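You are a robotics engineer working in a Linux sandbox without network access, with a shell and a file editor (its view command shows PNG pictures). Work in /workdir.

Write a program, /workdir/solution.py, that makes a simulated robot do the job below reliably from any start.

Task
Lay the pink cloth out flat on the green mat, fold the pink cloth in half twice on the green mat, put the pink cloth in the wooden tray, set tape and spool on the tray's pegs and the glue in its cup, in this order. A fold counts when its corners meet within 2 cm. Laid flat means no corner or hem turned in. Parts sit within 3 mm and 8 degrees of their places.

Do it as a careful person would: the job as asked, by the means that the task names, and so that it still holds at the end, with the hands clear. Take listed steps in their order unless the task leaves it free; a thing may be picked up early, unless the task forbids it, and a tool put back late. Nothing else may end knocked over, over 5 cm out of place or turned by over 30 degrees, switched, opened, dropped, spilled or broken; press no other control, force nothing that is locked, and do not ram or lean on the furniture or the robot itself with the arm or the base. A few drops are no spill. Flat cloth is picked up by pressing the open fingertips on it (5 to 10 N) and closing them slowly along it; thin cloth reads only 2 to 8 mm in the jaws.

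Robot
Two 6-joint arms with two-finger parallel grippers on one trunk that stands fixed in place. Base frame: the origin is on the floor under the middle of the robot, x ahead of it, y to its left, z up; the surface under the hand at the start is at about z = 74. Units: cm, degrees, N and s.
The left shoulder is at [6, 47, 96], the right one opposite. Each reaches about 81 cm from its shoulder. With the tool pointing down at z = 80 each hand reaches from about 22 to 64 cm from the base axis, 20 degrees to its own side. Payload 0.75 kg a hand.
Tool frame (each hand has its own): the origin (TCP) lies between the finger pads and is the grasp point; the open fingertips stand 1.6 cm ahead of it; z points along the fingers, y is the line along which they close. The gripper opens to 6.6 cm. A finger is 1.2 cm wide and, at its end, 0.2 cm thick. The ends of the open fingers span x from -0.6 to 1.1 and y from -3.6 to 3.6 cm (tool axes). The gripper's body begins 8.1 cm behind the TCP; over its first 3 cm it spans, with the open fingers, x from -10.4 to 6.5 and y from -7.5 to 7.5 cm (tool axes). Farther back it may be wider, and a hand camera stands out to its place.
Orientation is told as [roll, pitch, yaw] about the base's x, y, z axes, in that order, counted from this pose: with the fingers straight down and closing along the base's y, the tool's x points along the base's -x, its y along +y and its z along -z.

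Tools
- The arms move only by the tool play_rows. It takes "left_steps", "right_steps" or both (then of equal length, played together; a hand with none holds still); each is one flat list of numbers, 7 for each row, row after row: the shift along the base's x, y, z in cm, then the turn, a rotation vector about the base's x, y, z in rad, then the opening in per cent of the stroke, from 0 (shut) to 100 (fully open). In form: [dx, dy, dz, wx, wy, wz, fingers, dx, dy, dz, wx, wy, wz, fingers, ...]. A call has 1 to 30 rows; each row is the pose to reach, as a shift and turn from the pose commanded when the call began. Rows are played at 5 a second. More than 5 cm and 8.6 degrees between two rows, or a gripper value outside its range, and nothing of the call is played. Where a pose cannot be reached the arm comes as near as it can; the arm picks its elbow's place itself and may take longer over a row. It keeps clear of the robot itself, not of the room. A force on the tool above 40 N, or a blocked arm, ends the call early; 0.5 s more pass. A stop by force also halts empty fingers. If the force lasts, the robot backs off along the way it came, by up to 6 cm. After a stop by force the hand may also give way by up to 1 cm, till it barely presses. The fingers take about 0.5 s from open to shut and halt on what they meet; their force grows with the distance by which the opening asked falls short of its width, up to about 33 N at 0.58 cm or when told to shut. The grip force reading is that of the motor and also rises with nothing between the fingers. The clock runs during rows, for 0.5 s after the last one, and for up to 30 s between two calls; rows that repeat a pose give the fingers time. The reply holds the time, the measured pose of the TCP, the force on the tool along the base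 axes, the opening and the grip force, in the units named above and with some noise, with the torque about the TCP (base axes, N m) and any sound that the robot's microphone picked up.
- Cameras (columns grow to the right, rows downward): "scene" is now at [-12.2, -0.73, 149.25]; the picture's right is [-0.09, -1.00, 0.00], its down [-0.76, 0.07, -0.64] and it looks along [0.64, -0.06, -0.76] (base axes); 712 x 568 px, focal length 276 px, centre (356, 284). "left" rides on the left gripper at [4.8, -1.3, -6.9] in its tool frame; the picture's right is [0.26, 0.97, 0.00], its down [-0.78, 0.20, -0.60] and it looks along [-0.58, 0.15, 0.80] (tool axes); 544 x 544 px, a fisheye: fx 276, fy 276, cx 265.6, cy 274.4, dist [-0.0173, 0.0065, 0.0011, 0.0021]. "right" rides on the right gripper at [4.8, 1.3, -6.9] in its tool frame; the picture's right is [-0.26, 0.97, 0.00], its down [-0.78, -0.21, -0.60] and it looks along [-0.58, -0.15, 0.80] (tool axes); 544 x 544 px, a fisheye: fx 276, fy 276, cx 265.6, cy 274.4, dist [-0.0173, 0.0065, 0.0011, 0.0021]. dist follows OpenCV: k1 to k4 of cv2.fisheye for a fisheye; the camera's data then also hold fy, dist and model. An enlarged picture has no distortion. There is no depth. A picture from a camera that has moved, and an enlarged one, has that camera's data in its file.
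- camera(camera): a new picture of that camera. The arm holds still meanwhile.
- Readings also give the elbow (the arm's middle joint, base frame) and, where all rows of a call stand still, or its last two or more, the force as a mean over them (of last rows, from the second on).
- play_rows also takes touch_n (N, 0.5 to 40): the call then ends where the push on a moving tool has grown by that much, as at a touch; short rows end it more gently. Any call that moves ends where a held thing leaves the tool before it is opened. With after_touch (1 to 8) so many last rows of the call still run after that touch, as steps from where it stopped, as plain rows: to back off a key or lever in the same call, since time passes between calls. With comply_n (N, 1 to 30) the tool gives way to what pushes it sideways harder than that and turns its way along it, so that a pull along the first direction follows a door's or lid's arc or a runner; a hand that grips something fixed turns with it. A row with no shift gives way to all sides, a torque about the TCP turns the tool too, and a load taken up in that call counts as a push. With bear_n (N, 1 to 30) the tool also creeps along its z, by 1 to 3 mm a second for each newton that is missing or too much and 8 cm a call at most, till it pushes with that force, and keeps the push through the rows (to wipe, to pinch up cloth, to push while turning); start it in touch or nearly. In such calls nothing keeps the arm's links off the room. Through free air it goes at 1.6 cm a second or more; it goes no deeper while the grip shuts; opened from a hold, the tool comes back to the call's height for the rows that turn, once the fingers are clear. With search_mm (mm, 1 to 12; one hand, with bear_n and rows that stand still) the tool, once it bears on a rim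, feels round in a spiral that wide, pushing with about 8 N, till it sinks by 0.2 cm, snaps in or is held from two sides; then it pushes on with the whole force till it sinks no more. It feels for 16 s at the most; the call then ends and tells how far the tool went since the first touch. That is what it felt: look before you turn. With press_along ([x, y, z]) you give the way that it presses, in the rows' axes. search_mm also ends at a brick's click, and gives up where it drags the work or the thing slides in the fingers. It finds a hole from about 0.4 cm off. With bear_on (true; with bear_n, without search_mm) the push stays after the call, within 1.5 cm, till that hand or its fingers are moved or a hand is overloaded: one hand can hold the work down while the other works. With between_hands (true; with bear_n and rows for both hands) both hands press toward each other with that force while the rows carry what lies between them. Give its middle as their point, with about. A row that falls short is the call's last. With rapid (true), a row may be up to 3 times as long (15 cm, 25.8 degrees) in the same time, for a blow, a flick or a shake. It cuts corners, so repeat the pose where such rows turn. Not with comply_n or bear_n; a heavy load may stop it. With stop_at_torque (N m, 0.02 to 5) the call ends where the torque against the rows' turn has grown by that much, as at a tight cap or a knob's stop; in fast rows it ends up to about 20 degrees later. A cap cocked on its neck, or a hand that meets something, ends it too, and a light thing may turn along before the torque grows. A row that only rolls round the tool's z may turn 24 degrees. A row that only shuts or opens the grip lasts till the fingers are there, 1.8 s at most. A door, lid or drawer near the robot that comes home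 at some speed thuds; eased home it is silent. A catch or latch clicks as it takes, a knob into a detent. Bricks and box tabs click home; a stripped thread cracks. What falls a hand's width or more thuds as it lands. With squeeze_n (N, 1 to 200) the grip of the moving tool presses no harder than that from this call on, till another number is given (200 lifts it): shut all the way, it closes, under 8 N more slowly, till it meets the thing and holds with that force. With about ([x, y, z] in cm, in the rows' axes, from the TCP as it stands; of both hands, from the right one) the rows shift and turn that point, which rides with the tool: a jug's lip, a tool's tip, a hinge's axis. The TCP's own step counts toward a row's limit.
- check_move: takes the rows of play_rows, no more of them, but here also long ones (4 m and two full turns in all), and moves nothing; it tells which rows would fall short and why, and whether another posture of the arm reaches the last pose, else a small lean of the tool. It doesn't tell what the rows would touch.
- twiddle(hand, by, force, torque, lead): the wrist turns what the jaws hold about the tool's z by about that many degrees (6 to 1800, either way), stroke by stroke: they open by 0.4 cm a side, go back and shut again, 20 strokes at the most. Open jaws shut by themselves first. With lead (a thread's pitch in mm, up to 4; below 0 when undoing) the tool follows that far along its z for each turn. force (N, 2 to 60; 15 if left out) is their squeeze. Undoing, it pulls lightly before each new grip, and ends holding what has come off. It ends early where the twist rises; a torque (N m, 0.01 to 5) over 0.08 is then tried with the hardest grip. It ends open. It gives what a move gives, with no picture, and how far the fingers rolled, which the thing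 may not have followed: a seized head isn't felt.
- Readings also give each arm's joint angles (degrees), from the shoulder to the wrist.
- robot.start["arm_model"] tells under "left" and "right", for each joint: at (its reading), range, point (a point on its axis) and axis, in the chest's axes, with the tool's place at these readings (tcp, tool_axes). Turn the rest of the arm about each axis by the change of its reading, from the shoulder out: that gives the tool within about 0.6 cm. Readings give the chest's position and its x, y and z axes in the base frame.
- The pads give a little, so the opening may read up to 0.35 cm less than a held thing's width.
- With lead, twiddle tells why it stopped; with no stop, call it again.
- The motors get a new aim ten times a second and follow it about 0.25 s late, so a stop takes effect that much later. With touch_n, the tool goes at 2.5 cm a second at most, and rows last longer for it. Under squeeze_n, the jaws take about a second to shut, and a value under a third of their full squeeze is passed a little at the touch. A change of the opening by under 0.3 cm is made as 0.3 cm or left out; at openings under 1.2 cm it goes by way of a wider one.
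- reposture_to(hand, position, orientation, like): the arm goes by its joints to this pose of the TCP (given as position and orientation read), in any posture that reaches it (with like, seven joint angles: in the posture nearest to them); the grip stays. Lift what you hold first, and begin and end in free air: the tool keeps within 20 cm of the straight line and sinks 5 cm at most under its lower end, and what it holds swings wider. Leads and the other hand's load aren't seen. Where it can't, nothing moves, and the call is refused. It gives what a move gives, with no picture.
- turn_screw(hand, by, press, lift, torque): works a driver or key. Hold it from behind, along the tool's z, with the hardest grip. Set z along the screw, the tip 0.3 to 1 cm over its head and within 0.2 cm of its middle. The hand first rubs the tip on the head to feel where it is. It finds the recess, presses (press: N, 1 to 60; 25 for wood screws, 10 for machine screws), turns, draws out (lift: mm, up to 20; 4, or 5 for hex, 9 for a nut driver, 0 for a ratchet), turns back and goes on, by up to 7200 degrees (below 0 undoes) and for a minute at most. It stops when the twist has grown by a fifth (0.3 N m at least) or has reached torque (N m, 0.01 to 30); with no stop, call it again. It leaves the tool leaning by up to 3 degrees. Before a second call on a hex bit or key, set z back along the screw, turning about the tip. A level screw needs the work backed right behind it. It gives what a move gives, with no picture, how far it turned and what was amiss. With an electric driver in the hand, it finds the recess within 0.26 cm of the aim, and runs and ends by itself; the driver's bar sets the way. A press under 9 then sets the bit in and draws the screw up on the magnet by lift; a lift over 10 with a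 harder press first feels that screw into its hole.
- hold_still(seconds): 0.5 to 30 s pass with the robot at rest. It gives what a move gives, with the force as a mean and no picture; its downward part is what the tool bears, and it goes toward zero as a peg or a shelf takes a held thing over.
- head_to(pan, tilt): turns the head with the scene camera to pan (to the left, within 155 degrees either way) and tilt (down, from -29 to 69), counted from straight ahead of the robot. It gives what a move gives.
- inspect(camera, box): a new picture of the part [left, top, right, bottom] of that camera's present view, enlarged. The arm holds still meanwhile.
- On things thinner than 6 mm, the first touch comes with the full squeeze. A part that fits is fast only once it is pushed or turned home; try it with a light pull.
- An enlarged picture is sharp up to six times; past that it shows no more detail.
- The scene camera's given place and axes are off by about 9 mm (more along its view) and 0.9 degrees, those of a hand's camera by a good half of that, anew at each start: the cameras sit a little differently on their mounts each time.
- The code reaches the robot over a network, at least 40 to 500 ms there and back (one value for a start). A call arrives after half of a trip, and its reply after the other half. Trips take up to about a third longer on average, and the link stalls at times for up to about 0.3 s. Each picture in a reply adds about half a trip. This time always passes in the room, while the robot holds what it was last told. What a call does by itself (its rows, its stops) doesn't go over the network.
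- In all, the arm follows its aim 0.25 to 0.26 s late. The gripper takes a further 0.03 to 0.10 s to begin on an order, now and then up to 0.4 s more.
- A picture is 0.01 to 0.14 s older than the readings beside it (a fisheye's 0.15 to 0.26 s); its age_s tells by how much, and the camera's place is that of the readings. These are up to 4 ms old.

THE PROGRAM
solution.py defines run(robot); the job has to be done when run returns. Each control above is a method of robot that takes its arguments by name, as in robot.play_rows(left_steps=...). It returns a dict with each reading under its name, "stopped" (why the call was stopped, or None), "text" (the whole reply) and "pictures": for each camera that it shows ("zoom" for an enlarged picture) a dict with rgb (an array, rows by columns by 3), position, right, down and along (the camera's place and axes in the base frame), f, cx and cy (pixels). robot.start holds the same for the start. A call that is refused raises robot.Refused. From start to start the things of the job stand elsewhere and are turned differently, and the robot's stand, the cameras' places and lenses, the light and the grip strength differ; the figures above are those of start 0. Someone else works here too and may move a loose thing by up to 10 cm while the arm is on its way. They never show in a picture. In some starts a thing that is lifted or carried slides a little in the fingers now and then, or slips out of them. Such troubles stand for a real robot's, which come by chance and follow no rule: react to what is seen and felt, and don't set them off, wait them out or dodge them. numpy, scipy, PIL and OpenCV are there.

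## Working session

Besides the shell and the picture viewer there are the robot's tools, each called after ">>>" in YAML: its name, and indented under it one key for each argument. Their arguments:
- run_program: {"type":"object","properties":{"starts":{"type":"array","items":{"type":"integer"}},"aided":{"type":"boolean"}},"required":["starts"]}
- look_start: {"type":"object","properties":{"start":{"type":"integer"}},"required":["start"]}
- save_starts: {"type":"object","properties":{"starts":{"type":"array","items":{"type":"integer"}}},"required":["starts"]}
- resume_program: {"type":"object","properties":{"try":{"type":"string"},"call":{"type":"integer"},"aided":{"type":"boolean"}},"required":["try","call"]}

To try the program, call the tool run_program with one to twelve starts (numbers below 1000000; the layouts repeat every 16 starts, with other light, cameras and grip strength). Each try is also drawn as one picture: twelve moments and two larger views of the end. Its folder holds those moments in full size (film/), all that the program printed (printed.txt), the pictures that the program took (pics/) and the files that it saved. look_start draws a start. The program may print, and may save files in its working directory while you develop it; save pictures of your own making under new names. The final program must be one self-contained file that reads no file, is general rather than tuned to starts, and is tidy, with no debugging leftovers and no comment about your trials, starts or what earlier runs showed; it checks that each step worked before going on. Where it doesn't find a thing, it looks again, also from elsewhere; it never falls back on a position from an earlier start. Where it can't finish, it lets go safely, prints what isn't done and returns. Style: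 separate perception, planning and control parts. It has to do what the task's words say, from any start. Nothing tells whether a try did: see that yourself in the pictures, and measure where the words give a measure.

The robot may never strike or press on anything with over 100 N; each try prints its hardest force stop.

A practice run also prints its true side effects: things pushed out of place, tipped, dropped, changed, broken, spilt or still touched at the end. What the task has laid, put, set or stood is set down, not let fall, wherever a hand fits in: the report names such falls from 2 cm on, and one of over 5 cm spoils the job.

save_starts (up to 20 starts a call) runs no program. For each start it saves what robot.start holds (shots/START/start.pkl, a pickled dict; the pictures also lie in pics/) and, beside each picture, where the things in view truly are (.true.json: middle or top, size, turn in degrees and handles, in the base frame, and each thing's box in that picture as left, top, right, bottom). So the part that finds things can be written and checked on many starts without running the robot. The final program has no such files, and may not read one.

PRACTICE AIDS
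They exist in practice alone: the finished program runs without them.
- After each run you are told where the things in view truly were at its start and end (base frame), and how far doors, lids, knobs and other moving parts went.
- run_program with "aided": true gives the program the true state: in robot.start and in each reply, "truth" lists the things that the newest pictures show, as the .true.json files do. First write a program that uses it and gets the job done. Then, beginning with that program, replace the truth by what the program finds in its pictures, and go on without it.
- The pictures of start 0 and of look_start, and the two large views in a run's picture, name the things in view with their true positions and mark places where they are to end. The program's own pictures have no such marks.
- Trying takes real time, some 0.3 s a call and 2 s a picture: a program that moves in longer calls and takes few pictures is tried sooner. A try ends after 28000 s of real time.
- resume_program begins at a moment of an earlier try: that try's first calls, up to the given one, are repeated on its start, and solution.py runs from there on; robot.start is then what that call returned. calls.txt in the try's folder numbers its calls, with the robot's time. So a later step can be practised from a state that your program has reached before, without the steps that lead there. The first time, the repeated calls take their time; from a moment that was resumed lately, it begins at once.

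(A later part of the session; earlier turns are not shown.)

```bash
cd /workdir; cat src/60_control.py
```

```text
# ======================================================================== control

class Rig:
    """Moves the hands in true coordinates and takes calibrated pictures."""

    def __init__(self, robot):
        self.robot, self.reply = robot, robot.start
        self.arms = {side: Arm(side, robot.start) for side in SIDES}
        self.lag = {side: np.zeros(6) for side in SIDES}
        self.opening = {side: STROKE for side in SIDES}
        self.empty = {side: 0.0 for side in SIDES}
        self.aim = {}
        for side, arm in self.arms.items():
            p, R = arm.read_pose(robot.start)
            self.aim[side] = Place(p + R @ TIPS, bearing(-R[:, 0]))
        self.scene = View(robot.start["pictures"]["scene"])
        self.mat = self.tray = None
        self.standing = {}

    # ---- readings

    def haste(self):
        """The share that has been used of the time allowed for the cloth."""
        return self.reply["t"] / CLOTH_TIME

    def joints(self, side):
        arm = self.arms[side]
        return arm.inverse(*arm.read_pose(self.reply))

    def pose(self, side):
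        return self.arms[side].true_pose(self.joints(side))

    def place(self, side):
        return self.aim[side]._replace(p=self.tips(side))

    def tips(self, side):
        p, R = self.pose(side)
        return p + R @ TIPS

    def lower_tip(self, side):
        p, R = self.pose(side)
        return p + R @ TIPS - R[:, 1] * np.sign(R[2, 1]) * self.width(side) / 2

    def width(self, side):
        return self.reply[side + "_width"]

    # ---- pictures

    def scene_view(self, points):
        """An enlarged picture of the scene camera that shows these points."""
        pixels = self.scene.pixels(points)
        size = np.array(self.scene.rgb.shape[1::-1])
        box = np.r_[np.clip(pixels.min(0), 0, size - 20), np.clip(pixels.max(0), 20, size)]
        reply = self.robot.inspect(camera="scene", box=[int(v) for v in box])
        return View(reply["pictures"]["zoom"]).posed(self.scene.p, self.scene.R)

    def table_view(self, centre, half, height=5.0):
        half = np.broadcast_to(half, 2)
        return self.scene_view([at(centre[:2] + half * [i, j], z) for i in (-1, 1) for j in (-1, 1)
                                for z in (TABLE_Z, TABLE_Z + height)])

    def hand_view(self, side, learn=False):
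        """A hand camera's picture; with learn, the mat in it also refines the arm's model."""
        arm = self.arms[side]
        view = View(self.robot.camera(camera=side)["pictures"][side])
        if learn:
            guess = arm.corrected(view)
            located = locate_on_mat(guess, self.mat)
            if located and (len(arm.sightings) < 3 or norm(located.p - guess.p) < 1.0):
                if len(arm.tip_rays) < 5 and self.width(side) > STROKE - 0.1:
                    arm.learn_fingertips(view)
                arm.learn(view, located)
        return arm.corrected(view)

    def survey(self):
        """Finds the tray, to the right of the mat, and the feet of the parts; the right hand is to be parked."""
        centre = self.mat.to_base([0.0, -38.0])
        for half in ((28.0, 30.0), (36.0, 42.0)):
            view = self.table_view(centre, half, 10.0)
            tray = find_tray(view, centre)
            if tray is not None:
                break
            self.go("right", self.rest_place("right").moved([-6.0, -14.0, 6.0]))
        else:
            raise Trouble("the tray is not in view")
        self.tray, self.standing = tray, {}
        for part in PARTS:
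            self.spot(view, part, tray.to_base([-14.0, 0.0]), 32.0)

    def spot(self, view, part, centre, half):
        """Notes where a part stands, if this view shows it on the table, the mat or the tray."""
        foot = find_part(view, part, centre, half)
        if foot is None or self.level_at(foot) != TABLE_Z:
            foot = find_part(view, part, centre, half, TRAY_Z) if foot is None else foot
            foot = None if foot is None else find_part(view, part, foot, 2.0, self.level_at(foot))
        if foot is not None:
            self.standing[part] = foot

    def level_at(self, xy):
        x, y = self.tray.to_local(xy)
        if TRAY_NEAR - 1.0 < x < TRAY_HALF and abs(y) < TRAY_HALF + 1.0:
            return TRAY_Z
        return MAT_Z if np.abs(self.mat.to_local(xy)).max() < MAT_HALF else TABLE_Z

    def room(self, side):
        return Room(self.arms[side], self.tray, self.standing, self.tips(OTHER[side]))

    # ---- motion

    def _leg(self, starts, ends, speed):
        """Joint readings for the rows of one straight leg, the same number for each hand."""
        turns = {s: self.arms[s].way_round(starts[s], ends[s]) for s in ends}
        size = max(max(norm(ends[s].p - starts[s].p), abs(turns[s]) / 3,
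                       norm(np.subtract(ends[s][2:], starts[s][2:])) / 3) for s in ends)
        count = 2 + int(size / 1.5)
        tracks, effort = {}, np.full(count - 1, 1e-6)
        for side, end in ends.items():
            tracks[side] = self.arms[side].track(starts[side], end, turns[side], count)
            p, R = self.arms[side].forward(tracks[side])
            angles = np.linalg.norm(turn_vector(R[1:] @ R[:-1].transpose(0, 2, 1)), axis=1)
            effort = np.max([effort, np.linalg.norm(np.diff(p, axis=0), axis=1) / speed, np.degrees(angles) / 6.8], 0)
        run = np.r_[0.0, np.cumsum(effort)]
        marks = np.linspace(0.0, run[-1], math.ceil(run[-1]) + 1)
        return {s: np.array([np.interp(marks, run, joint) for joint in t.T]).T for s, t in tracks.items()}

    def _commands(self, side, track):
        """Commanded joints for a track, led ahead of it by each joint's friction band."""
        now = self.joints(side)
        fade = np.clip(1.0 - np.arange(len(track)) / min(len(track) - 1, 6), 0.0, 1.0)[:, None]
        track = track + fade * (now - track[0])
        lags, anchor = [self.lag[side]], now.copy()
        for q in track[1:]:
            moves = np.abs(q - anchor) > 0.001
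            lags.append(np.where(moves, np.sign(q - anchor) * Arm.FRICTION, lags[-1]))
            anchor[moves] = q[moves]
        self.lag[side] = lags[-1]
        return track + np.array(lags)

    def follow(self, paths, speed=3.6, settle=0, opening=None, may_stop=False, **options):
        """Moves one or both hands through lists of places; speed is in cm a row."""
        starts, legs = {side: self.place(side) for side in paths}, []
        for ends in zip(*paths.values()):
            ends = dict(zip(paths, ends))
            legs.append(self._leg(starts, ends, speed))
            starts = ends
        poses = {}
        for side in paths:
            track = np.vstack([legs[0][side][:1]] + [leg[side][1:] for leg in legs])
            poses[side] = self._commands(side, track)
            self.aim[side] = starts[side]
            if opening is not None:
                self.opening[side] = opening
        while self._too_long(poses).any():
            gaps = np.nonzero(self._too_long(poses))[0]
            poses = {s: np.insert(q, gaps + 1, (q[gaps] + q[gaps + 1]) / 2, 0) for s, q in poses.items()}
        poses = {s: self.arms[s].forward(np.vstack([q] + [q[-1:]] * settle)) for s, q in poses.items()}
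        count = len(next(iter(poses.values()))[0]) - 1
        bounds = np.linspace(0, count, math.ceil(count / 30) + 1).round().astype(int)
        for first, last in zip(bounds[:-1], bounds[1:]):
            rows = {side: np.c_[p[first + 1:last + 1] - p[first], turn_vector(R[first + 1:last + 1] @ R[first].T),
                                np.full(last - first, self.opening[side])] for side, (p, R) in poses.items()}
            stopped = self.play(rows, **options)
            if stopped:
                for side in paths:
                    self.lag[side] = np.zeros(6)
                    self.aim[side] = self.place(side)._replace(heading=bearing(self.pose(side)[1][:, 1]) - 90.0)
                if may_stop:
                    return stopped
                raise Trouble(stopped)
        return None

    def _too_long(self, commands):
        long = False
        for side, q in commands.items():
            p, R = self.arms[side].forward(q)
            turns = np.linalg.norm(turn_vector(R[1:] @ R[:-1].transpose(0, 2, 1)), axis=1)
            long = long | (np.linalg.norm(np.diff(p, axis=0), axis=1) > 4.9) | (np.degrees(turns) > 8.4)
        return long

    def play(self, rows, **options):
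        """Plays rows whose last column is the opening in cm; returns why it stopped, if it did."""
        scale = [1, 1, 1, 1, 1, 1, 100.0 / STROKE]
        steps = {side + "_steps": [round(float(v), 5) for v in (np.asarray(r) * scale).ravel()]
                 for side, r in rows.items()}
        self.reply = self.robot.play_rows(**steps, **options)
        return self.reply["stopped"]

    def go(self, side, *places, **options):
        return self.follow({side: places}, **options)

    def reach(self, side, place, tolerance, tries=3, speed=2.0):
        """Goes to a place and corrects until the hand is there."""
        for _ in range(tries):
            if norm(self.tips(side) - place.p) < tolerance:
                break
            self.go(side, place, settle=1, speed=speed)

    def home_in(self, places, tolerance, slack=0.0):
        """Comes down to places the same way each time, so that the joints' friction repeats, till they are met.

        Up to slack is borne in other directions than that in which the fingers close.
        """
        def is_met(side, place):
            miss = self.tips(side) - place.p
            return abs(miss[:2] @ toward(place.heading + 90.0)) < tolerance and norm(miss) < max(tolerance, slack)

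        for _ in range(4):
            backs = {side: at(0.8 * toward(self.arms[side].azimuth(p.p) + 140.0), 1.1) for side, p in places.items()}
            self.follow({side: [p.moved(backs[side])._replace(roll=p.roll + 1.5), p] for side, p in places.items()},
                        speed=0.7, settle=1)
            places = {side: place for side, place in places.items() if not is_met(side, place)}
            if not places:
                break

    def sink(self, side, depth, **options):
        """Goes slowly straight down, with no allowance for joints that turn round."""
        depths = np.linspace(0.0, depth, 2 + int(depth / 0.2))[1:]
        return self.play({side: [[0, 0, -d, 0, 0, 0, self.opening[side]] for d in depths]}, **options)

    def fingers(self, sides, *openings, **options):
        """Works the fingers through these openings while the hands stand still."""
        for side in sides:
            self.opening[side] = openings[-1]
        return self.play({side: [[0, 0, 0, 0, 0, 0, w] for w in openings] for side in sides}, **options)

    def rest_place(self, side):
        p = at(self.arms[side].shoulder[:2] + 27.0 * toward(-SIGN[side] * 8.0), 102.0)
        return Place(p, self.arms[side].azimuth(p))

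    def way_up(self, side, z):
        """Places that lift a hand to at least this height, and then to where it can turn clear of the other one."""
        start, away = self.place(side), (self.tips(side) - self.tips(OTHER[side]))[:2]
        top = self.arms[side].upright(start).at_height(max(start.p[2], z))
        return [start.at_height(min(start.p[2] + 4.0, top.p[2])), top.moved(at(unit(away) * np.clip(27.0 - norm(away), 0.0, 8.0), 0.0))]

    def park(self, *sides):
        """Lifts open hands and takes them out of the scene camera's way."""
        paths = {side: self.way_up(side, 86.0) + [self.rest_place(side)] for side in sides
                 if norm(self.tips(side) - self.rest_place(side).p) > 2.0}
        if paths:
            self.follow(paths, may_stop=True)
        for side in paths:
            twist, bend = self.reply[side + "_joint angles"][4:6]
            if abs(twist) > 60.0 or bend < 20.0 or norm(self.tips(side) - self.rest_place(side).p) > 5.0:
                self.untangle(side)

    def untangle(self, side):
        """Brings an arm that has stuck, or whose wrist has turned over, to its rest place in its usual posture."""
        rest = self.rest_place(side)
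        self.go(side, self.place(side).at_height(max(self.tips(side)[2], 97.0)), may_stop=True)
        self.reply = self.robot.reposture_to(hand=side, position=[float(v) for v in rest.p + TIP_AHEAD * UP],
                                             orientation=[0.0, 0.0, rest.heading],
                                             like=list(self.robot.start[side + "_joint angles"]))
        self.lag[side], self.aim[side] = np.zeros(6), rest

    def gather(self, sides, opening):
        """Presses the open fingertips on the table and closes them slowly along it."""
        width = self.opening[sides[0]]
        closing = np.linspace(width, opening, 1 + math.ceil((width - opening) / 0.9))
        if self.fingers(sides, *[width] * 11, *closing, opening, opening, bear_n=6.0, press_along=DOWNWARD):
            self.fingers(sides, opening, opening)

    def shut(self, *sides):
        if self.fingers(sides, 0.0):
            self.fingers(sides, 0.0)

    def holds(self, side):
        return self.opening[side] == 0.0 and self.width(side) > self.empty[side] + 0.105

    def let_go_safely(self):
        """Lowers what the hands hold until it is borne, opens them and takes them away."""
        try:
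            for side in SIDES:
                if self.holds(side):
                    self.go(side, self.place(side).at_height(TABLE_Z + 1.5), speed=1.0, touch_n=8.0, may_stop=True)
            self.fingers(SIDES, STROKE)
            self.park(*SIDES)
        except (Trouble, self.robot.Refused) as trouble:
            print("could not take the hands away:", trouble)

    # ---- calibration

    def calibrate(self):
        """Ties the scene camera and both arms to the mat, whose lines give true poses."""
        self.follow({side: [self.rest_place(side)] for side in SIDES}, opening=0.0, settle=3)
        self.empty = {side: self.width(side) for side in SIDES}
        self.scene = View(self.robot.camera(camera="scene")["pictures"]["scene"])
        mat = find_mat(self.scene)
        if mat is None:
            raise Trouble("the mat is not in view")
        view = self.table_view(mat.origin, MAT_HALF + 4.0, 0.0)
        mat = find_mat(view) or mat
        fit = fit_grid(view, mat.yaw, rough=False)
        if fit is not None:
            R, phase, height = fit
            view = view.posed(at(view.p, MAT_Z + height), turn("z", mat.yaw) @ R)
            mat = mat._replace(origin=(find_mat(view) or mat).origin)
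            mat = mat._replace(origin=mat.to_base(wrap(mat.to_local(view.p) - phase, 2.0)))
            self.scene = self.scene.posed(view.p, view.R)
        self.mat = mat
        near = ((-15, 16, 86, 0), (-14, 17, 82, 55), (6, 17, 83, -10), (-3, 15, 79, -45), (-3, 4, 84, -35))
        turns = {"left": (0, 1, 2, 3, 4), "right": (4, 3, 2, 1, 0)}
        for step in range(len(near)):
            paths = {}
            for side in SIDES:
                x, y, z, spin = near[turns[side][step]]
                p = at(mat.to_base([x, SIGN[side] * y]), z)
                paths[side] = [Place(p, self.arms[side].azimuth(p) + SIGN[side] * spin)]
            self.follow(paths, opening=STROKE, settle=2)
            for side in SIDES:
                self.hand_view(side, learn=True)
        if min(len(arm.sightings) for arm in self.arms.values()) < 2:
            raise Trouble("the hand cameras do not see the mat")
        self.park(*SIDES)
        self.survey()
```

```bash
cd /workdir; cat src/75_fold.py src/95_job.py
```

```text
class Folder(ClothHands):
    """Folds the open cloth into a strip, and the strip into a packet."""
    STRIP_BERTHS = (7.5, 5.8, 8.6, 6.6)      # where the arch is raised, try by try: not every spot lifts both layers

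    def checked(self, folds):
        """How the cloth lies, if it is folded truly this often."""
        sheet = Sheet(self.look(), self.rig.mat)
        borne = np.interp(self.rig.haste(), (0.4, 0.85, 0.9), (1.0, 1.25, 2.0))
        if (sheet.flaw_as_folded(folds) if folds else sheet.flaw_as_open() / 1.7) > borne:
            raise Spoilt(f"the cloth does not lie true after {folds} folds")
        if sheet.extent > MAT_HALF and folds != 1:
            raise Spoilt("the cloth is not on the mat")
        return sheet

    def attempt(self, step, folds):
        """Does a step on the cloth, which is folded this often; again after a mishap that left it so."""
        for tries in range(4):
            sheet = self.checked(folds)
            try:
                return step(sheet, tries)
            except Trouble as trouble:
                print("folding:", trouble)
                self.put_down()
        raise Spoilt("the cloth could not be picked up")

    def run(self):
        self.attempt(self.fold_once, 0)
        self.attempt(self.fold_again, 1)
        self.checked(2)

    def near_grips(self, sheet, berth):
        grips = [plan_bite(self.rig.room(side), sheet.outline, near_nook(sheet, side), berth) for side in SIDES]
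        if not all(grips):
            raise Spoilt("the cloth is out of place")
        return grips

    def fold_once(self, sheet, tries):
        if not self.take(sheet.outline, self.near_grips(sheet, ARCH_BERTH + 1.2 * (tries % 2))):
            raise Trouble("a corner is not in the hand")
        self.turn_over(sheet, self.overhangs(sheet), 0.5, (0.0, -0.4))

    def fold_again(self, strip, tries):
        """Turns the strip lengthwise, takes its near end, and turns that over onto the far end."""
        goal = room_on_mat(self.rig.mat, (46.5, -3.0), (CLOTH / 2, CLOTH / 4))
        if norm(strip.corners.mean(0) - goal) > 2.5 or strip.sides[0] < strip.sides[1]:
            self.turn_strip(strip, goal)
            strip = self.checked(1)
        berth = self.STRIP_BERTHS[tries]
        if not self.take(strip.outline, [leaning_apart(grip, berth) for grip in self.near_grips(strip, berth)], 1.8):
            raise Trouble("a corner is not in the hand")
        overhangs = self.overhangs(strip)
        self.check_layers(near_nook(strip, "left"), overhangs[0][0])
        self.turn_over(strip, overhangs, 0.8, (0.6, 0.0))

    def turn_strip(self, strip, goal):
        """Slides the strip to the goal, its crease to the right."""
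        middle, k = strip.corners.mean(0), int(strip.sides[0] > strip.sides[1])
        way = bearing(strip.middles[k] - strip.middles[k + 2]) % 360.0

        def places(u):
            now = way + u * (180.0 + self.rig.mat.yaw - way)
            return {side: Place(at(middle + u * (goal - middle) + SIGN[side] * (11.0 + 0.3 * u) * toward(now), MAT_Z),
                                now - (260.0 if side == "left" else 90.0)) for side in SIDES}

        self.slide_round(strip.outline, places)

    def overhangs(self, sheet):
        """For each hand that has just taken a near corner, how far that stands out backward and outward."""
        rig, middle = self.rig, sheet.corners.mean(0)
        view, overhangs = rig.table_view(sheet.middles[1], (8.0, sheet.sides[1] / 2 + 5.0)), []
        for side in SIDES:
            nook, tips = near_nook(sheet, side), rig.tips(side)
            outline = find_cloth(view, middle, 30.0, tips[2])
            seen = outline.overhang(tips[:2], -nook.along, -nook.inward) if outline else None
            overhangs.append(np.array([TAIL, BITE - 0.5]) if seen is None else np.clip(seen, 0.5, (4.5, 3.2)))
        return overhangs

    def check_layers(self, nook, tail):
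        """Lifts the left hand's corner a little, to see that no layer stays behind."""
        rig, start = self.rig, self.rig.place("left")
        rig.go("left", start.moved(at(2.0 * nook.along + 1.2 * nook.inward, 5.0)), speed=1.5, settle=1)
        if self.look().depth(start.p[:2] - 0.7 * tail * nook.along) > -2.2:
            rig.go("left", start.moved(at(-0.5 * nook.inward, 0.0)), speed=1.5, settle=1)
            raise Trouble("a layer is not in the hand")

    def turn_over(self, sheet, overhangs, left_weight, excess):
        """Lifts the near end, which draws the cloth straight, sees where the far end then lies, and lays it on that.

        The weight tells how much the left corner counts where both cannot be met. The excess, forward and
        to the left, makes up for what the uppermost layer draws back when the packet is taken to the tray.
        """
        rig = self.rig
        pair = LeaningPair(rig, toward(rig.mat.yaw))
        pair.span = min(sheet.sides[1], CLOTH) - 1.22 * (overhangs[0][1] + overhangs[1][1]) - 0.1

        def far_end(corners):
            """The bar's middle and heading with the held corners on these far ones."""
            across = unit(corners[0] - corners[1])
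            left, right = (corner - tail * toward(bearing(across) - 90.0) - SIGN[side] * 1.15 * bite * across
                           for side, corner, (tail, bite) in zip(SIDES, corners, overhangs))
            half = unit(left - right) * pair.span / 2
            return left_weight * (left - half) + (1.0 - left_weight) * (right + half) + excess, bearing(half) - 90.0

        goal, heading = far_end(sheet.corners[[0, 3]])
        raised = goal - (CLOTH - 3.0) * toward(heading)
        pair.follow(pair.places(pair.middle, 5.0, 15.0), pair.places((pair.middle + raised) / 2, 9.5, 40.0, heading),
                    pair.places(raised, 15.0, 70.0, heading), speed=1.7, settle=2)
        corners = Sheet(self.look(), rig.mat).corners[[0, 3]]
        goal, pair.heading = far_end(corners)
        pair.advance(goal, (13.0, 13.0, 100.0), (7.0, 9.5, 125.0), (2.5, 5.5, 148.0), speed=1.7)
        corners = [find_corner(rig.hand_view(side), corner, toward(pair.heading), toward(pair.heading + SIGN[side] * 90.0))
                   for side, corner in zip(SIDES, corners)]
        goal, pair.heading = far_end(corners)
        pair.set_down(goal)
        self.release(*SIDES)


class Stower(ClothHands):
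    """Pinches the packet's closed corner, which ties its layers together, and draws it into the tray."""
    SIDE = "right"
    DEPTH = 3.7                  # from the corner to the pinch
    HIGH = 4.6
    # In the tray's frame: x, y, height and heading. The bend swings the trailing packet square to the tray.
    WAY_IN = ((-3.0, 12.0, HIGH, 95.0), (-4.0, -2.0, HIGH, 92.0), (-2.5, -5.5, HIGH, 100.0), (3.2, -6.4, 3.6, 125.0),
              (5.9, -6.5, 1.8, 135.0))

    def run(self):
        rig = self.rig
        way = rig.mat.yaw + 45.0                 # from the closed corner to the packet's middle
        for _ in range(5):
            rig.survey()
            outline = self.look()
            if not outline.is_packet():
                break
            if self.is_stowed():
                return
            try:
                self.take_packet(Sheet(outline, Frame(outline.middle, way - 45.0)))
                try:
                    self.draw_in()
                finally:
                    way = rig.aim[self.SIDE].heading
            except Trouble as trouble:
                print("stowing:", trouble)
            self.put_down()
        self.fetch(self.look())
        raise Spoilt("the cloth does not lie folded in the tray")

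    def is_stowed(self):
        tray = self.rig.tray
        outline = find_cloth(self.rig.table_view(tray.origin, 22.0), tray.origin, 22.0, TRAY_Z + 0.4)
        return bool(outline) and outline.is_packet() and np.abs(tray.to_local(outline.points)).max() < TRAY_HALF + 0.8

    def take_packet(self, packet):
        rig, corner = self.rig, packet.corners[2]
        way = bearing(packet.corners.mean(0) - corner)
        stand = plan_touch(rig.arms[self.SIDE], corner + self.DEPTH * toward(way), way)
        if stand is None or abs(np.abs(rig.tray.to_local(stand.p)).max() - TRAY_HALF) < 3.6:
            raise Trouble("the packet's corner is not free")
        if not self.take(packet.outline, [Grip(self.SIDE, stand.at_height(rig.level_at(stand.p)))]):
            raise Trouble("the packet is not in the hand")

    def draw_in(self):
        """The hand always moves away from the packet, which trails on the table and over the rim."""
        rig, side, start = self.rig, self.SIDE, self.rig.place(self.SIDE)
        middle, (_, y) = start.p[:2] + 8.5 * toward(start.heading), rig.tray.to_local(start.p)
        if y > TRAY_HALF + 10.0:
            turning = wrap(100.0 - start.heading)
            rig.go(side, *[Place(at(middle - (9.2 + 7.0 * u) * toward(start.heading + u * turning), MAT_Z + self.HIGH),
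                                 start.heading + 0.8 * u * turning) for u in (0.3, 0.65, 1.0)], speed=1.5)
            rig.tray = find_tray(rig.table_view(rig.tray.origin, 30.0), rig.tray.origin) or rig.tray
        steps = [step for step in self.WAY_IN[:-1] if step[1] < y - 3.0] + [self.WAY_IN[-1]]
        rig.go(side, *[Place(at(rig.tray.to_base(step[:2]), MAT_Z + step[2]), rig.tray.yaw + step[3]) for step in steps],
               speed=1.4, settle=1)
        rig.fingers([side], 4.5)
        rig.go(side, rig.place(side).moved(7.0 * UP), speed=1.5)

    def fetch(self, outline):
        """Takes a cloth that lies badly in or by the tray back to the mat."""
        rig, side, tray = self.rig, self.SIDE, self.rig.tray
        if np.abs(tray.to_local(outline.points)).max(1).min() > TRAY_HALF + 4.0:
            return
        spots = np.mgrid[-7.0:7.1:1.0, -7.0:30.1:1.0].reshape(2, -1).T
        spots = tray.to_base(spots[np.abs(spots[:, 1] - TRAY_HALF) > 5.0])
        spot = max(spots, key=outline.depth)
        place = plan_touch(rig.arms[side], spot, tray.yaw)
        if place and outline.depth(spot) > 0.0 and self.take(outline, [Grip(side, place.moved(0.6 * UP))]):
            over_mat = Place(at(rig.mat.origin, MAT_Z + 30.0), tray.yaw)
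            rig.go(side, rig.place(side).at_height(over_mat.p[2]), over_mat, over_mat.moved([0.0, -6.0, -26.0]), may_stop=True)
        self.put_down()


# ======================================================================== the whole job

def fold_and_stow(rig, todo):
    """Takes the cloth through its steps; where one fails, the cloth is spread out afresh."""
    steps = list(todo)
    for tries in range(15):
        todo[:] = steps
        Spreader(rig, folded=tries > 0).run()
        todo.pop(0)
        try:
            Folder(rig).run()
            todo.pop(0)
            Stower(rig).run()
            todo.pop(0)
            return
        except (Spoilt, Trouble) as trouble:
            print("starting over with the cloth:", trouble)
            ClothHands(rig).put_down()
    raise Trouble("the cloth keeps failing")


def run(robot):
    rig = Rig(robot)
    todo = ["lay the cloth out flat", "fold it twice", "put it in the tray", "set tape, spool and glue"]
    try:
        rig.calibrate()
        fold_and_stow(rig, todo)
        Setter(rig).run()
    except (Trouble, robot.Refused) as trouble:
        print(f"gave up ({trouble}); not done: {', '.join(todo)}")
        rig.let_go_safely()
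```

```bash
cd /workdir; cat src/70_spread.py
```

```text
# ======================================================================== the job: cloth

class ClothHands:
    """Finds the cloth, takes hold of it and lets go of it."""

    def __init__(self, rig):
        self.rig = rig

    def holding(self):
        return [side for side in SIDES if self.rig.holds(side)]

    def look(self):
        """The cloth's outline; where it is missing or cut off, the free hands leave and the view widens."""
        rig, centre = self.rig, np.array([47.0, 12.0])
        outline = find_cloth(rig.table_view(centre, (27.0, 48.0)), centre, 60.0)
        if outline is None or np.abs(outline.points - centre)[:, 1].max() > 47.0:
            rig.park(*[side for side in SIDES if side not in self.holding()])
            outline = find_cloth(rig.table_view(centre * [1, 0], (40.0, 75.0)), centre * [1, 0], 75.0)
        if outline is None:
            raise Trouble("the cloth is not in view")
        return outline

    def hover(self, outline, places, opening):
        """Takes hands to just over these places, and makes sure that a loose cloth still lies as it did."""
        rig, loose = self.rig, not self.holding()
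        rig.follow({side: rig.way_up(side, MAT_Z + 9.0) + [place.moved(9.0 * UP), place.moved(3.0 * UP)]
                    for side, place in places.items()}, opening=opening)
        if loose:
            now = find_cloth(rig.table_view(outline.middle, 32.0), outline.middle, 36.0)
            if now is not None and not outline.holds(now, 1.3):
                raise Trouble("the cloth has been moved")

    def take(self, outline, grips, arch_width=ARCH_WIDTH):
        """Takes the cloth with these grips, which are of one kind; tells whether all their hands hold it."""
        rig, sides = self.rig, [grip.side for grip in grips]
        self.hover(outline, {grip.side: grip.stand for grip in grips}, PINCH_WIDTH)
        rig.follow({grip.side: [grip.stand.moved(0.5 * UP)] for grip in grips}, speed=1.2, settle=1)
        if grips[0].blade is None:
            rig.gather(sides, 0.0)
            return self.lift(sides, 3.0)
        rig.gather(sides, arch_width)
        strokes = self.slip_under(grips)
        return all(self.shut_at_corner(grip, strokes[grip.side]) for grip in grips)

    def see_bite(self, grip):
        rig, side = self.rig, grip.side
        return find_bite(rig.hand_view(side), rig.lower_tip(side), rig.pose(side)[1], grip.nook)

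    def slip_under(self, grips):
        """Hands that have just raised arches lean over and slide a finger under them; returns their strokes."""
        rig, strokes = self.rig, {}
        for side, nook, blade in ((grip.side, grip.nook, grip.blade) for grip in grips):
            edge = nook.point((rig.tips(side)[:2] - nook.xy) @ nook.along, 0.3)
            floor = max(rig.level_at(edge), rig.level_at(edge + BITE * nook.inward))
            strokes[side] = Stroke(blade, edge, nook.inward, floor)
        rig.follow({side: [rig.place(side).moved(4.0 * UP), stroke.place(-3.0, 5.0, 0.0)._replace(roll=stroke.blade.roll / 5)]
                    for side, stroke in strokes.items()}, speed=1.5, opening=ARCH_WIDTH)
        self.glide(strokes, ((-3.5, 2.5), (-2.0, 0.7)), speed=2.0, settle=2)
        if grips[0].exact or AIM_LOOSE:
            strokes = {side: stroke._replace(edge=find_mouth(rig.hand_view(side), at(stroke.edge, stroke.floor), stroke.inward))
                       for side, stroke in strokes.items()}
        self.slide_in(strokes)
        return strokes

    def glide(self, strokes, steps, **options):
        """Takes the lower fingers through steps of depth and height; the height is counted from that of skimming."""
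        paths = {side: [stroke.place(depth, stroke.skim() + height, BLADE_WIDTH) for depth, height in steps]
                 for side, stroke in strokes.items()}
        return self.rig.follow(paths, opening=BLADE_WIDTH, **options)

    def slide_in(self, strokes):
        """The lower fingers cross the edge along the floor; one that catches goes on a little higher."""
        rig = self.rig
        stopped = self.glide(strokes, ((-1.8, 0.5), (-1.2, 0.0), (0.6, 0.0)), speed=0.5, touch_n=22.0, may_stop=True)
        if stopped:
            caught = [side for side in strokes if side in stopped] or list(strokes)
            rig.follow({side: [rig.place(side).moved(0.8 * UP)] for side in caught}, speed=0.5)
            strokes = {side: stroke._replace(floor=stroke.floor + 0.3 * (side in caught)) for side, stroke in strokes.items()}
            self.glide(strokes, ((0.6, 0.0),), speed=0.5, may_stop=True)
        self.glide(strokes, ((BITE - 0.3, 0.25),), speed=0.8, settle=1)

    def shut_at_corner(self, grip, stroke):
        """Slides a finger along under the edge till the tail is short enough, and shuts the hand there.

        That pushes the arch ahead of it, which may lengthen the tail; so a grip that has to be exact looks twice.
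        """
        rig, side, nook, floor = self.rig, grip.side, grip.nook, stroke.floor - MAT_Z
        xy = stroke.point(BITE - 0.3) + 0.3 * nook.inward
        sweep = (xy - nook.xy) @ nook.along - grip.tail
        if grip.exact:
            sweep = np.clip(self.see_bite(grip).tail - TAIL, sweep - 1.2, sweep + 1.0)
        xy = xy - sweep * nook.along
        rig.go(side, grip.blade.place(xy, floor + 0.6, BLADE_WIDTH), speed=0.8, settle=1)
        sweep = self.see_bite(grip).tail - TAIL - 0.2 if grip.exact else 0.0
        if sweep > 0.5:
            xy = xy - min(sweep, 2.5) * nook.along
            rig.go(side, grip.blade.place(xy, floor + 0.6, BLADE_WIDTH), speed=0.8, settle=1)
        rig.go(side, *[grip.blade.place(xy, floor + 0.8, width) for width in (2.0, 1.0)], opening=2.0, speed=0.8)
        rig.shut(side)
        return rig.holds(side)

    def slide_round(self, outline, places):
        """Shut fingertips press lightly on the cloth and slide it; places tells where they are from 0 to 1 of the way."""
        rig, pressing = self.rig, dict(bear_n=2.0, press_along=DOWNWARD)
        self.hover(outline, places(0.0), 0.0)
        rig.follow({side: [place.moved(1.1 * UP)] for side, place in places(0.0).items()}, speed=1.2, settle=1)
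        rig.fingers(SIDES, *[0.0] * 9, **pressing)
        steps = [places(u) for u in np.linspace(0.0, 1.0, 7)[1:]]
        rig.follow({side: [step[side].at_height(rig.tips(side)[2]) for step in steps] for side in SIDES}, speed=1.3, **pressing)
        rig.park(*SIDES)

    def lift(self, sides, height):
        """Lifts hands that have just shut on the cloth; tells whether they all hold it."""
        rig = self.rig
        rig.follow({side: [rig.place(side).moved(height * UP)] for side in sides}, speed=1.5, may_stop=True)
        return all(rig.holds(side) for side in sides)

    def release(self, *sides, park=True, gap=1.4):
        """Opens the fingers; those of a hand that is rolled over open only by a gap, and are drawn out backward."""
        rig = self.rig
        rolled = [side for side in sides if abs(rig.aim[side].roll) > 20.0]
        for group, opening in (([side for side in sides if side not in rolled], PINCH_WIDTH),
                               ([side for side in rolled if rig.opening[side] < gap], gap)):
            if group:
                rig.fingers(group, opening)
        if rolled:
            backs = {side: -unit(rig.pose(side)[1][:2, 2]) for side in rolled}
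            rig.follow({side: [rig.place(side).moved(at(d * back, z)) for d, z in ((2.0, 1.0), (4.0, 2.0), (6.0, 6.0))]
                        for side, back in backs.items()}, speed=1.2, may_stop=True)
        if park:
            rig.park(*sides)

    def put_down(self):
        """Lowers whatever the hands still hold, and lets go of it."""
        rig, held = self.rig, self.holding()
        if any(rig.tips(side)[2] > MAT_Z + 4.0 for side in held):
            rig.follow({side: [rig.place(side).at_height(MAT_Z + 3.0)._replace(tilt=0.0)] for side in held}, may_stop=True)
        self.release(*SIDES)


class Pair:
    """Two upright hands on the cloth, which move like the ends of one bar so that the cloth is never twisted.

    The bar's heading is the way that it faces with the left hand on its left. The drape is the way
    in which the cloth leaves the hands: 0 is ahead, 90 downward and 180 backward.
    """
    drape = 90.0

    def __init__(self, rig):
        self.rig = rig
        left, right = (rig.tips(side)[:2] for side in SIDES)
        self.middle, self.heading, self.span = (left + right) / 2, bearing(left - right) - 90.0, norm(left - right)
        self.offsets = {side: rig.aim[side].heading - self.heading for side in SIDES}

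    def hand_place(self, side, p, heading, drape):
        return self.rig.arms[side].allowed(Place(p, heading + self.offsets[side]))

    def places(self, middle, height, drape=90.0, heading=None):
        heading = self.heading if heading is None else heading
        return {side: self.hand_place(side, at(middle + SIGN[side] * toward(heading + 90.0) * self.span / 2, MAT_Z + height),
                                      heading, drape) for side in SIDES}

    def follow(self, *steps, **options):
        self.rig.follow({side: [step[side] for step in steps] for side in SIDES}, **options)
        if not all(self.rig.holds(side) for side in SIDES):
            raise Trouble("the cloth has slipped out")

    def hang(self, middle, height, most):
        """Lifts the cloth clear of the table, turns the bar square to the mat, and draws the cloth taut."""
        turning = wrap(self.rig.mat.yaw - self.heading)
        steps = [self.places(self.middle + u * (middle - self.middle), np.interp(u, (0, 1), (12.0, height)),
                             np.interp(u, (-0.3, 0.7), (self.drape, 90.0)), self.heading + u * turning)
                 for u in (0.1, 0.35, 0.7, 1.0)]
        self.heading += turning
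        self.follow({side: self.rig.place(side).moved(4.0 * UP) for side in SIDES}, *steps, speed=3.0, settle=1)
        self.stretch(middle, height, most)

    def stretch(self, middle, height, most):
        """Draws the hands apart until the cloth between them is taut, or this long.

        A first short move takes up the joints' friction, which would pass for the cloth's pull.
        """
        rig = self.rig
        for span, options in ((self.span + 1.2, {}), (most, {"touch_n": 5.0})):
            if self.span < most - 0.3:
                self.span = min(span, most)
                paths = {side: [place] for side, place in self.places(middle, height).items()}
                if rig.follow(paths, speed=0.45, may_stop=True, **options):
                    self.span = norm(rig.tips("left") - rig.tips("right")) - 0.7
                    return


class LeaningPair(Pair):
    """Two hands that hold the corners of one end by their faces; they lean outward and turn over with the cloth."""

    def __init__(self, rig, body):
        """Body is the way along the side hems from the corners that are held."""
        super().__init__(rig)
        self.drape = 0.0 if toward(self.heading) @ body > 0 else 180.0

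    def hand_place(self, side, p, heading, drape):
        return sideways_place(side, p, heading, max(drape - self.drape, -60.0))

    def advance(self, goal, *steps, **options):
        """Goes forward and down; each step tells how far short of the goal the held end is, its height and its drape."""
        self.follow(*[self.places(goal - short * toward(self.heading), height, drape) for short, height, drape in steps],
                    settle=1, **options)

    def set_down(self, goal, *steps):
        self.advance(goal, *steps, (0.5, 3.0, 160.0), speed=1.7)
        self.advance(goal, (0.0, 1.8, 160.0), speed=1.0)


class Spreader(ClothHands):
    """Opens the cloth out by hanging it up and laying it down as a trail, from better grips each time."""
    # The way down on which the free hem is only just dragged, so that it cannot tuck itself under.
    DESCENT = ((34.5, 32.5, 90.0), (31.0, 31.0, 90.0), (27.0, 29.0, 90.0), (21.0, 25.0, 93.0), (15.0, 20.0, 98.0),
               (9.5, 13.5, 110.0), (5.5, 8.8, 130.0), (2.5, 5.5, 148.0))
    ONE_LAYER = 0.215            # the most that a single layer reads between the fingers

    def __init__(self, rig, folded):
        super().__init__(rig)
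        self.goal = room_on_mat(rig.mat, (47.0, -2.0), CLOTH / 2)
        self.preferred = unit([1.0, 1.0]) * folded       # where a folded cloth has its open corners
        self.lays = 0            # lays from two hands since the cloth was last taken as a heap
        self.near_misses = 0     # lays that left the cloth nearly flat
        self.misses = 0          # failed tries in a row at taking an end
        self.clean = []          # the hands that hold a corner and nothing else, the latest last

    def run(self):
        """Works on the cloth until it lies flat on the mat."""
        for _ in range(60):
            try:
                sheet = Sheet(self.look(), self.rig.mat)
                if self.is_flat(sheet) and self.is_placed(sheet):
                    return
                if self.rig.haste() > 1.0:
                    break
                self.work_on(sheet)
            except Trouble as trouble:
                print("spreading:", trouble)
                self.put_down()
        raise Trouble("the cloth does not lie flat")

    def is_flat(self, sheet):
        """Handling leaves creases, so that small flaws count for less after several lays."""
        return sheet.flaw_as_open() < min(0.8 + 0.15 * self.near_misses, 1.6)

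    def is_placed(self, sheet):
        rig = self.rig
        return (sheet.extent < MAT_HALF - 0.3 and norm(sheet.corners.mean(0) - self.goal) < 5.0
                and all(plan_bite(rig.room(side), sheet.outline, near_nook(sheet, side)) for side in SIDES))

    def work_on(self, sheet):
        is_open = sheet.cover > (0.45 if self.lays else 0.6) and self.lays < (10 if sheet.cover > 0.85 else 5)
        grips = is_open and end_grips({side: self.rig.room(side) for side in SIDES}, sheet.outline, self.misses)
        if grips:
            self.lays, self.misses = self.lays + 1, self.misses + 1
            self.lay_from_end(sheet.outline, grips)
            self.near_misses, self.misses = self.near_misses + (sheet.flaw_as_open() < 2.5), 0
        else:
            self.lays, self.misses, self.clean = 0, 0, []
            self.find_diagonal(sheet.outline)
            self.find_end()
            self.lays = 1

    def take_one_of(self, sides, outline, find):
        """One of these hands takes the cheapest grip that find offers and that is new; returns that hand."""
        tried = []
        for _ in range(4):
            grip = cheapest(grip.costing(12.0 * sum(map(grip.resembles, tried)))
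                            for side in sides for grip in find(self.rig.room(side), outline))
            if grip is None:
                break
            tried.append(grip)
            self.clean = [side for side in self.clean if side != grip.side and self.rig.holds(side)]
            if self.take(outline, [grip]):
                thin = self.rig.width(grip.side) < self.rig.empty[grip.side] + self.ONE_LAYER
                self.clean += [grip.side] * bool(grip.blade and grip.tail < ASKEW_TAIL and thin)
                return grip.side
            self.release(grip.side)
            outline = self.look()
        raise Trouble("the hand found no hold")

    def trail(self, side):
        """Hangs the cloth from one hand and lays it down behind that hand; returns its outline."""
        rig, sign = self.rig, SIGN[side]
        top, low = np.array([27.0, -sign * 13.0, 123.0]), np.array([67.0, sign * 13.0, MAT_Z + 2.0])
        top, low = (Place(p, -sign * 35.0) for p in (top, low))
        upright = rig.arms[side].upright(rig.place(side)).moved(8.0 * UP)
        rig.go(side, upright, upright.at_height(max(upright.p[2], 100.0)), top, settle=3)
        rig.go(side, low.moved(at(4.0 * unit((top.p - low.p)[:2]), 1.5)), low, speed=3.0)
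        outline = self.look()
        if not rig.holds(side) or outline.depth(low.p) < -12.0:
            raise Trouble("the cloth has slipped out")
        return outline

    def find_diagonal(self, outline):
        """Passes the trail's tip from hand to hand until they hold it far apart, one of them by a corner alone."""
        side = self.take_one_of(SIDES, outline, lambda room, o: heap_grips(room, o, self.preferred))
        self.preferred = np.zeros(2)
        for trails, least in enumerate((30.0, 30.0, 27.0, 25.0, 25.0)):
            outline, held = self.trail(side), self.rig.tips(side)[:2]
            length = norm(far_tip(outline, held).xy - held)
            if length < least:
                self.release(side)
                outline = self.look()
            tail = ASKEW_TAIL if self.clean and length > CLOTH + 4.0 else LOOSE_TAIL
            side = self.take_one_of([hand for hand in SIDES if hand not in self.holding()], outline,
                                    lambda room, o: tip_grips(room, o, held, tail))
            if len(self.holding()) == 2:
                if self.clean or trails >= 2:
                    self.clean = self.clean or [side]
                    return
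                self.release(OTHER[side])
        raise Trouble("the cloth stays bunched")

    def lay_roughly(self, most):
        """Hangs the cloth from both hands, at most this far apart, and lays it down behind them."""
        pair = Pair(self.rig)
        pair.hang(np.array([32.0, 0.0]), CLOTH + 1.0, most)
        pair.follow(pair.places(np.array([25.0, 0.0]), CLOTH), settle=4)
        pair.follow(*[pair.places(np.array([x, 0.0]), z) for x, z in ((33.0, 30.0), (44.0, 22.0), (57.0, 8.0), (64.0, 2.0))],
                    speed=2.5)
        if pair.span < 19.0:
            raise Trouble("the hands hold the cloth too close together")

    def find_end(self):
        """Lays the cloth from both hands; one keeps its corner and the other takes a trailing one, until a whole end trails."""
        rig, keeper = self.rig, self.clean[-1]
        for lays in range(4):
            picker = OTHER[keeper]
            self.lay_roughly(CLOTH + 3.0)
            outline, held, other = self.look(), rig.tips(keeper)[:2], rig.tips(picker)[:2]
            if lays == 3 or (outline.area > 0.5 * CLOTH ** 2 and any(abs(facing) > 140.0 for facing, _ in open_ends(outline))):
                break
            self.release(picker, park=False)
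            self.take_one_of([picker], outline, lambda room, o: trailing_grips(room, o, held, other))
            keeper = self.clean[-1] if self.clean else picker
        self.release(*SIDES)

    def lay_from_end(self, outline, grips):
        """Hangs the cloth from both corners of one end, and lays it down so that it is drawn smooth at the last."""
        if not self.take(outline, grips):
            raise Trouble("a corner is not in the hand")
        if grips[0].blade is None:
            self.lay_roughly(CLOTH - 2.5)
            self.release(*SIDES)
            return
        pair, ahead = LeaningPair(self.rig, grips[0].nook.along), toward(self.rig.mat.yaw)
        end = self.goal + (CLOTH / 2 - TAIL) * ahead
        pair.hang(end - 31.0 * ahead, CLOTH + 1.5, CLOTH - 2.5)
        pair.follow(pair.places(end - 37.5 * ahead, CLOTH + 1.0), speed=2.0, settle=4)
        pair.set_down(end, *self.DESCENT)
        self.release(*SIDES)
```

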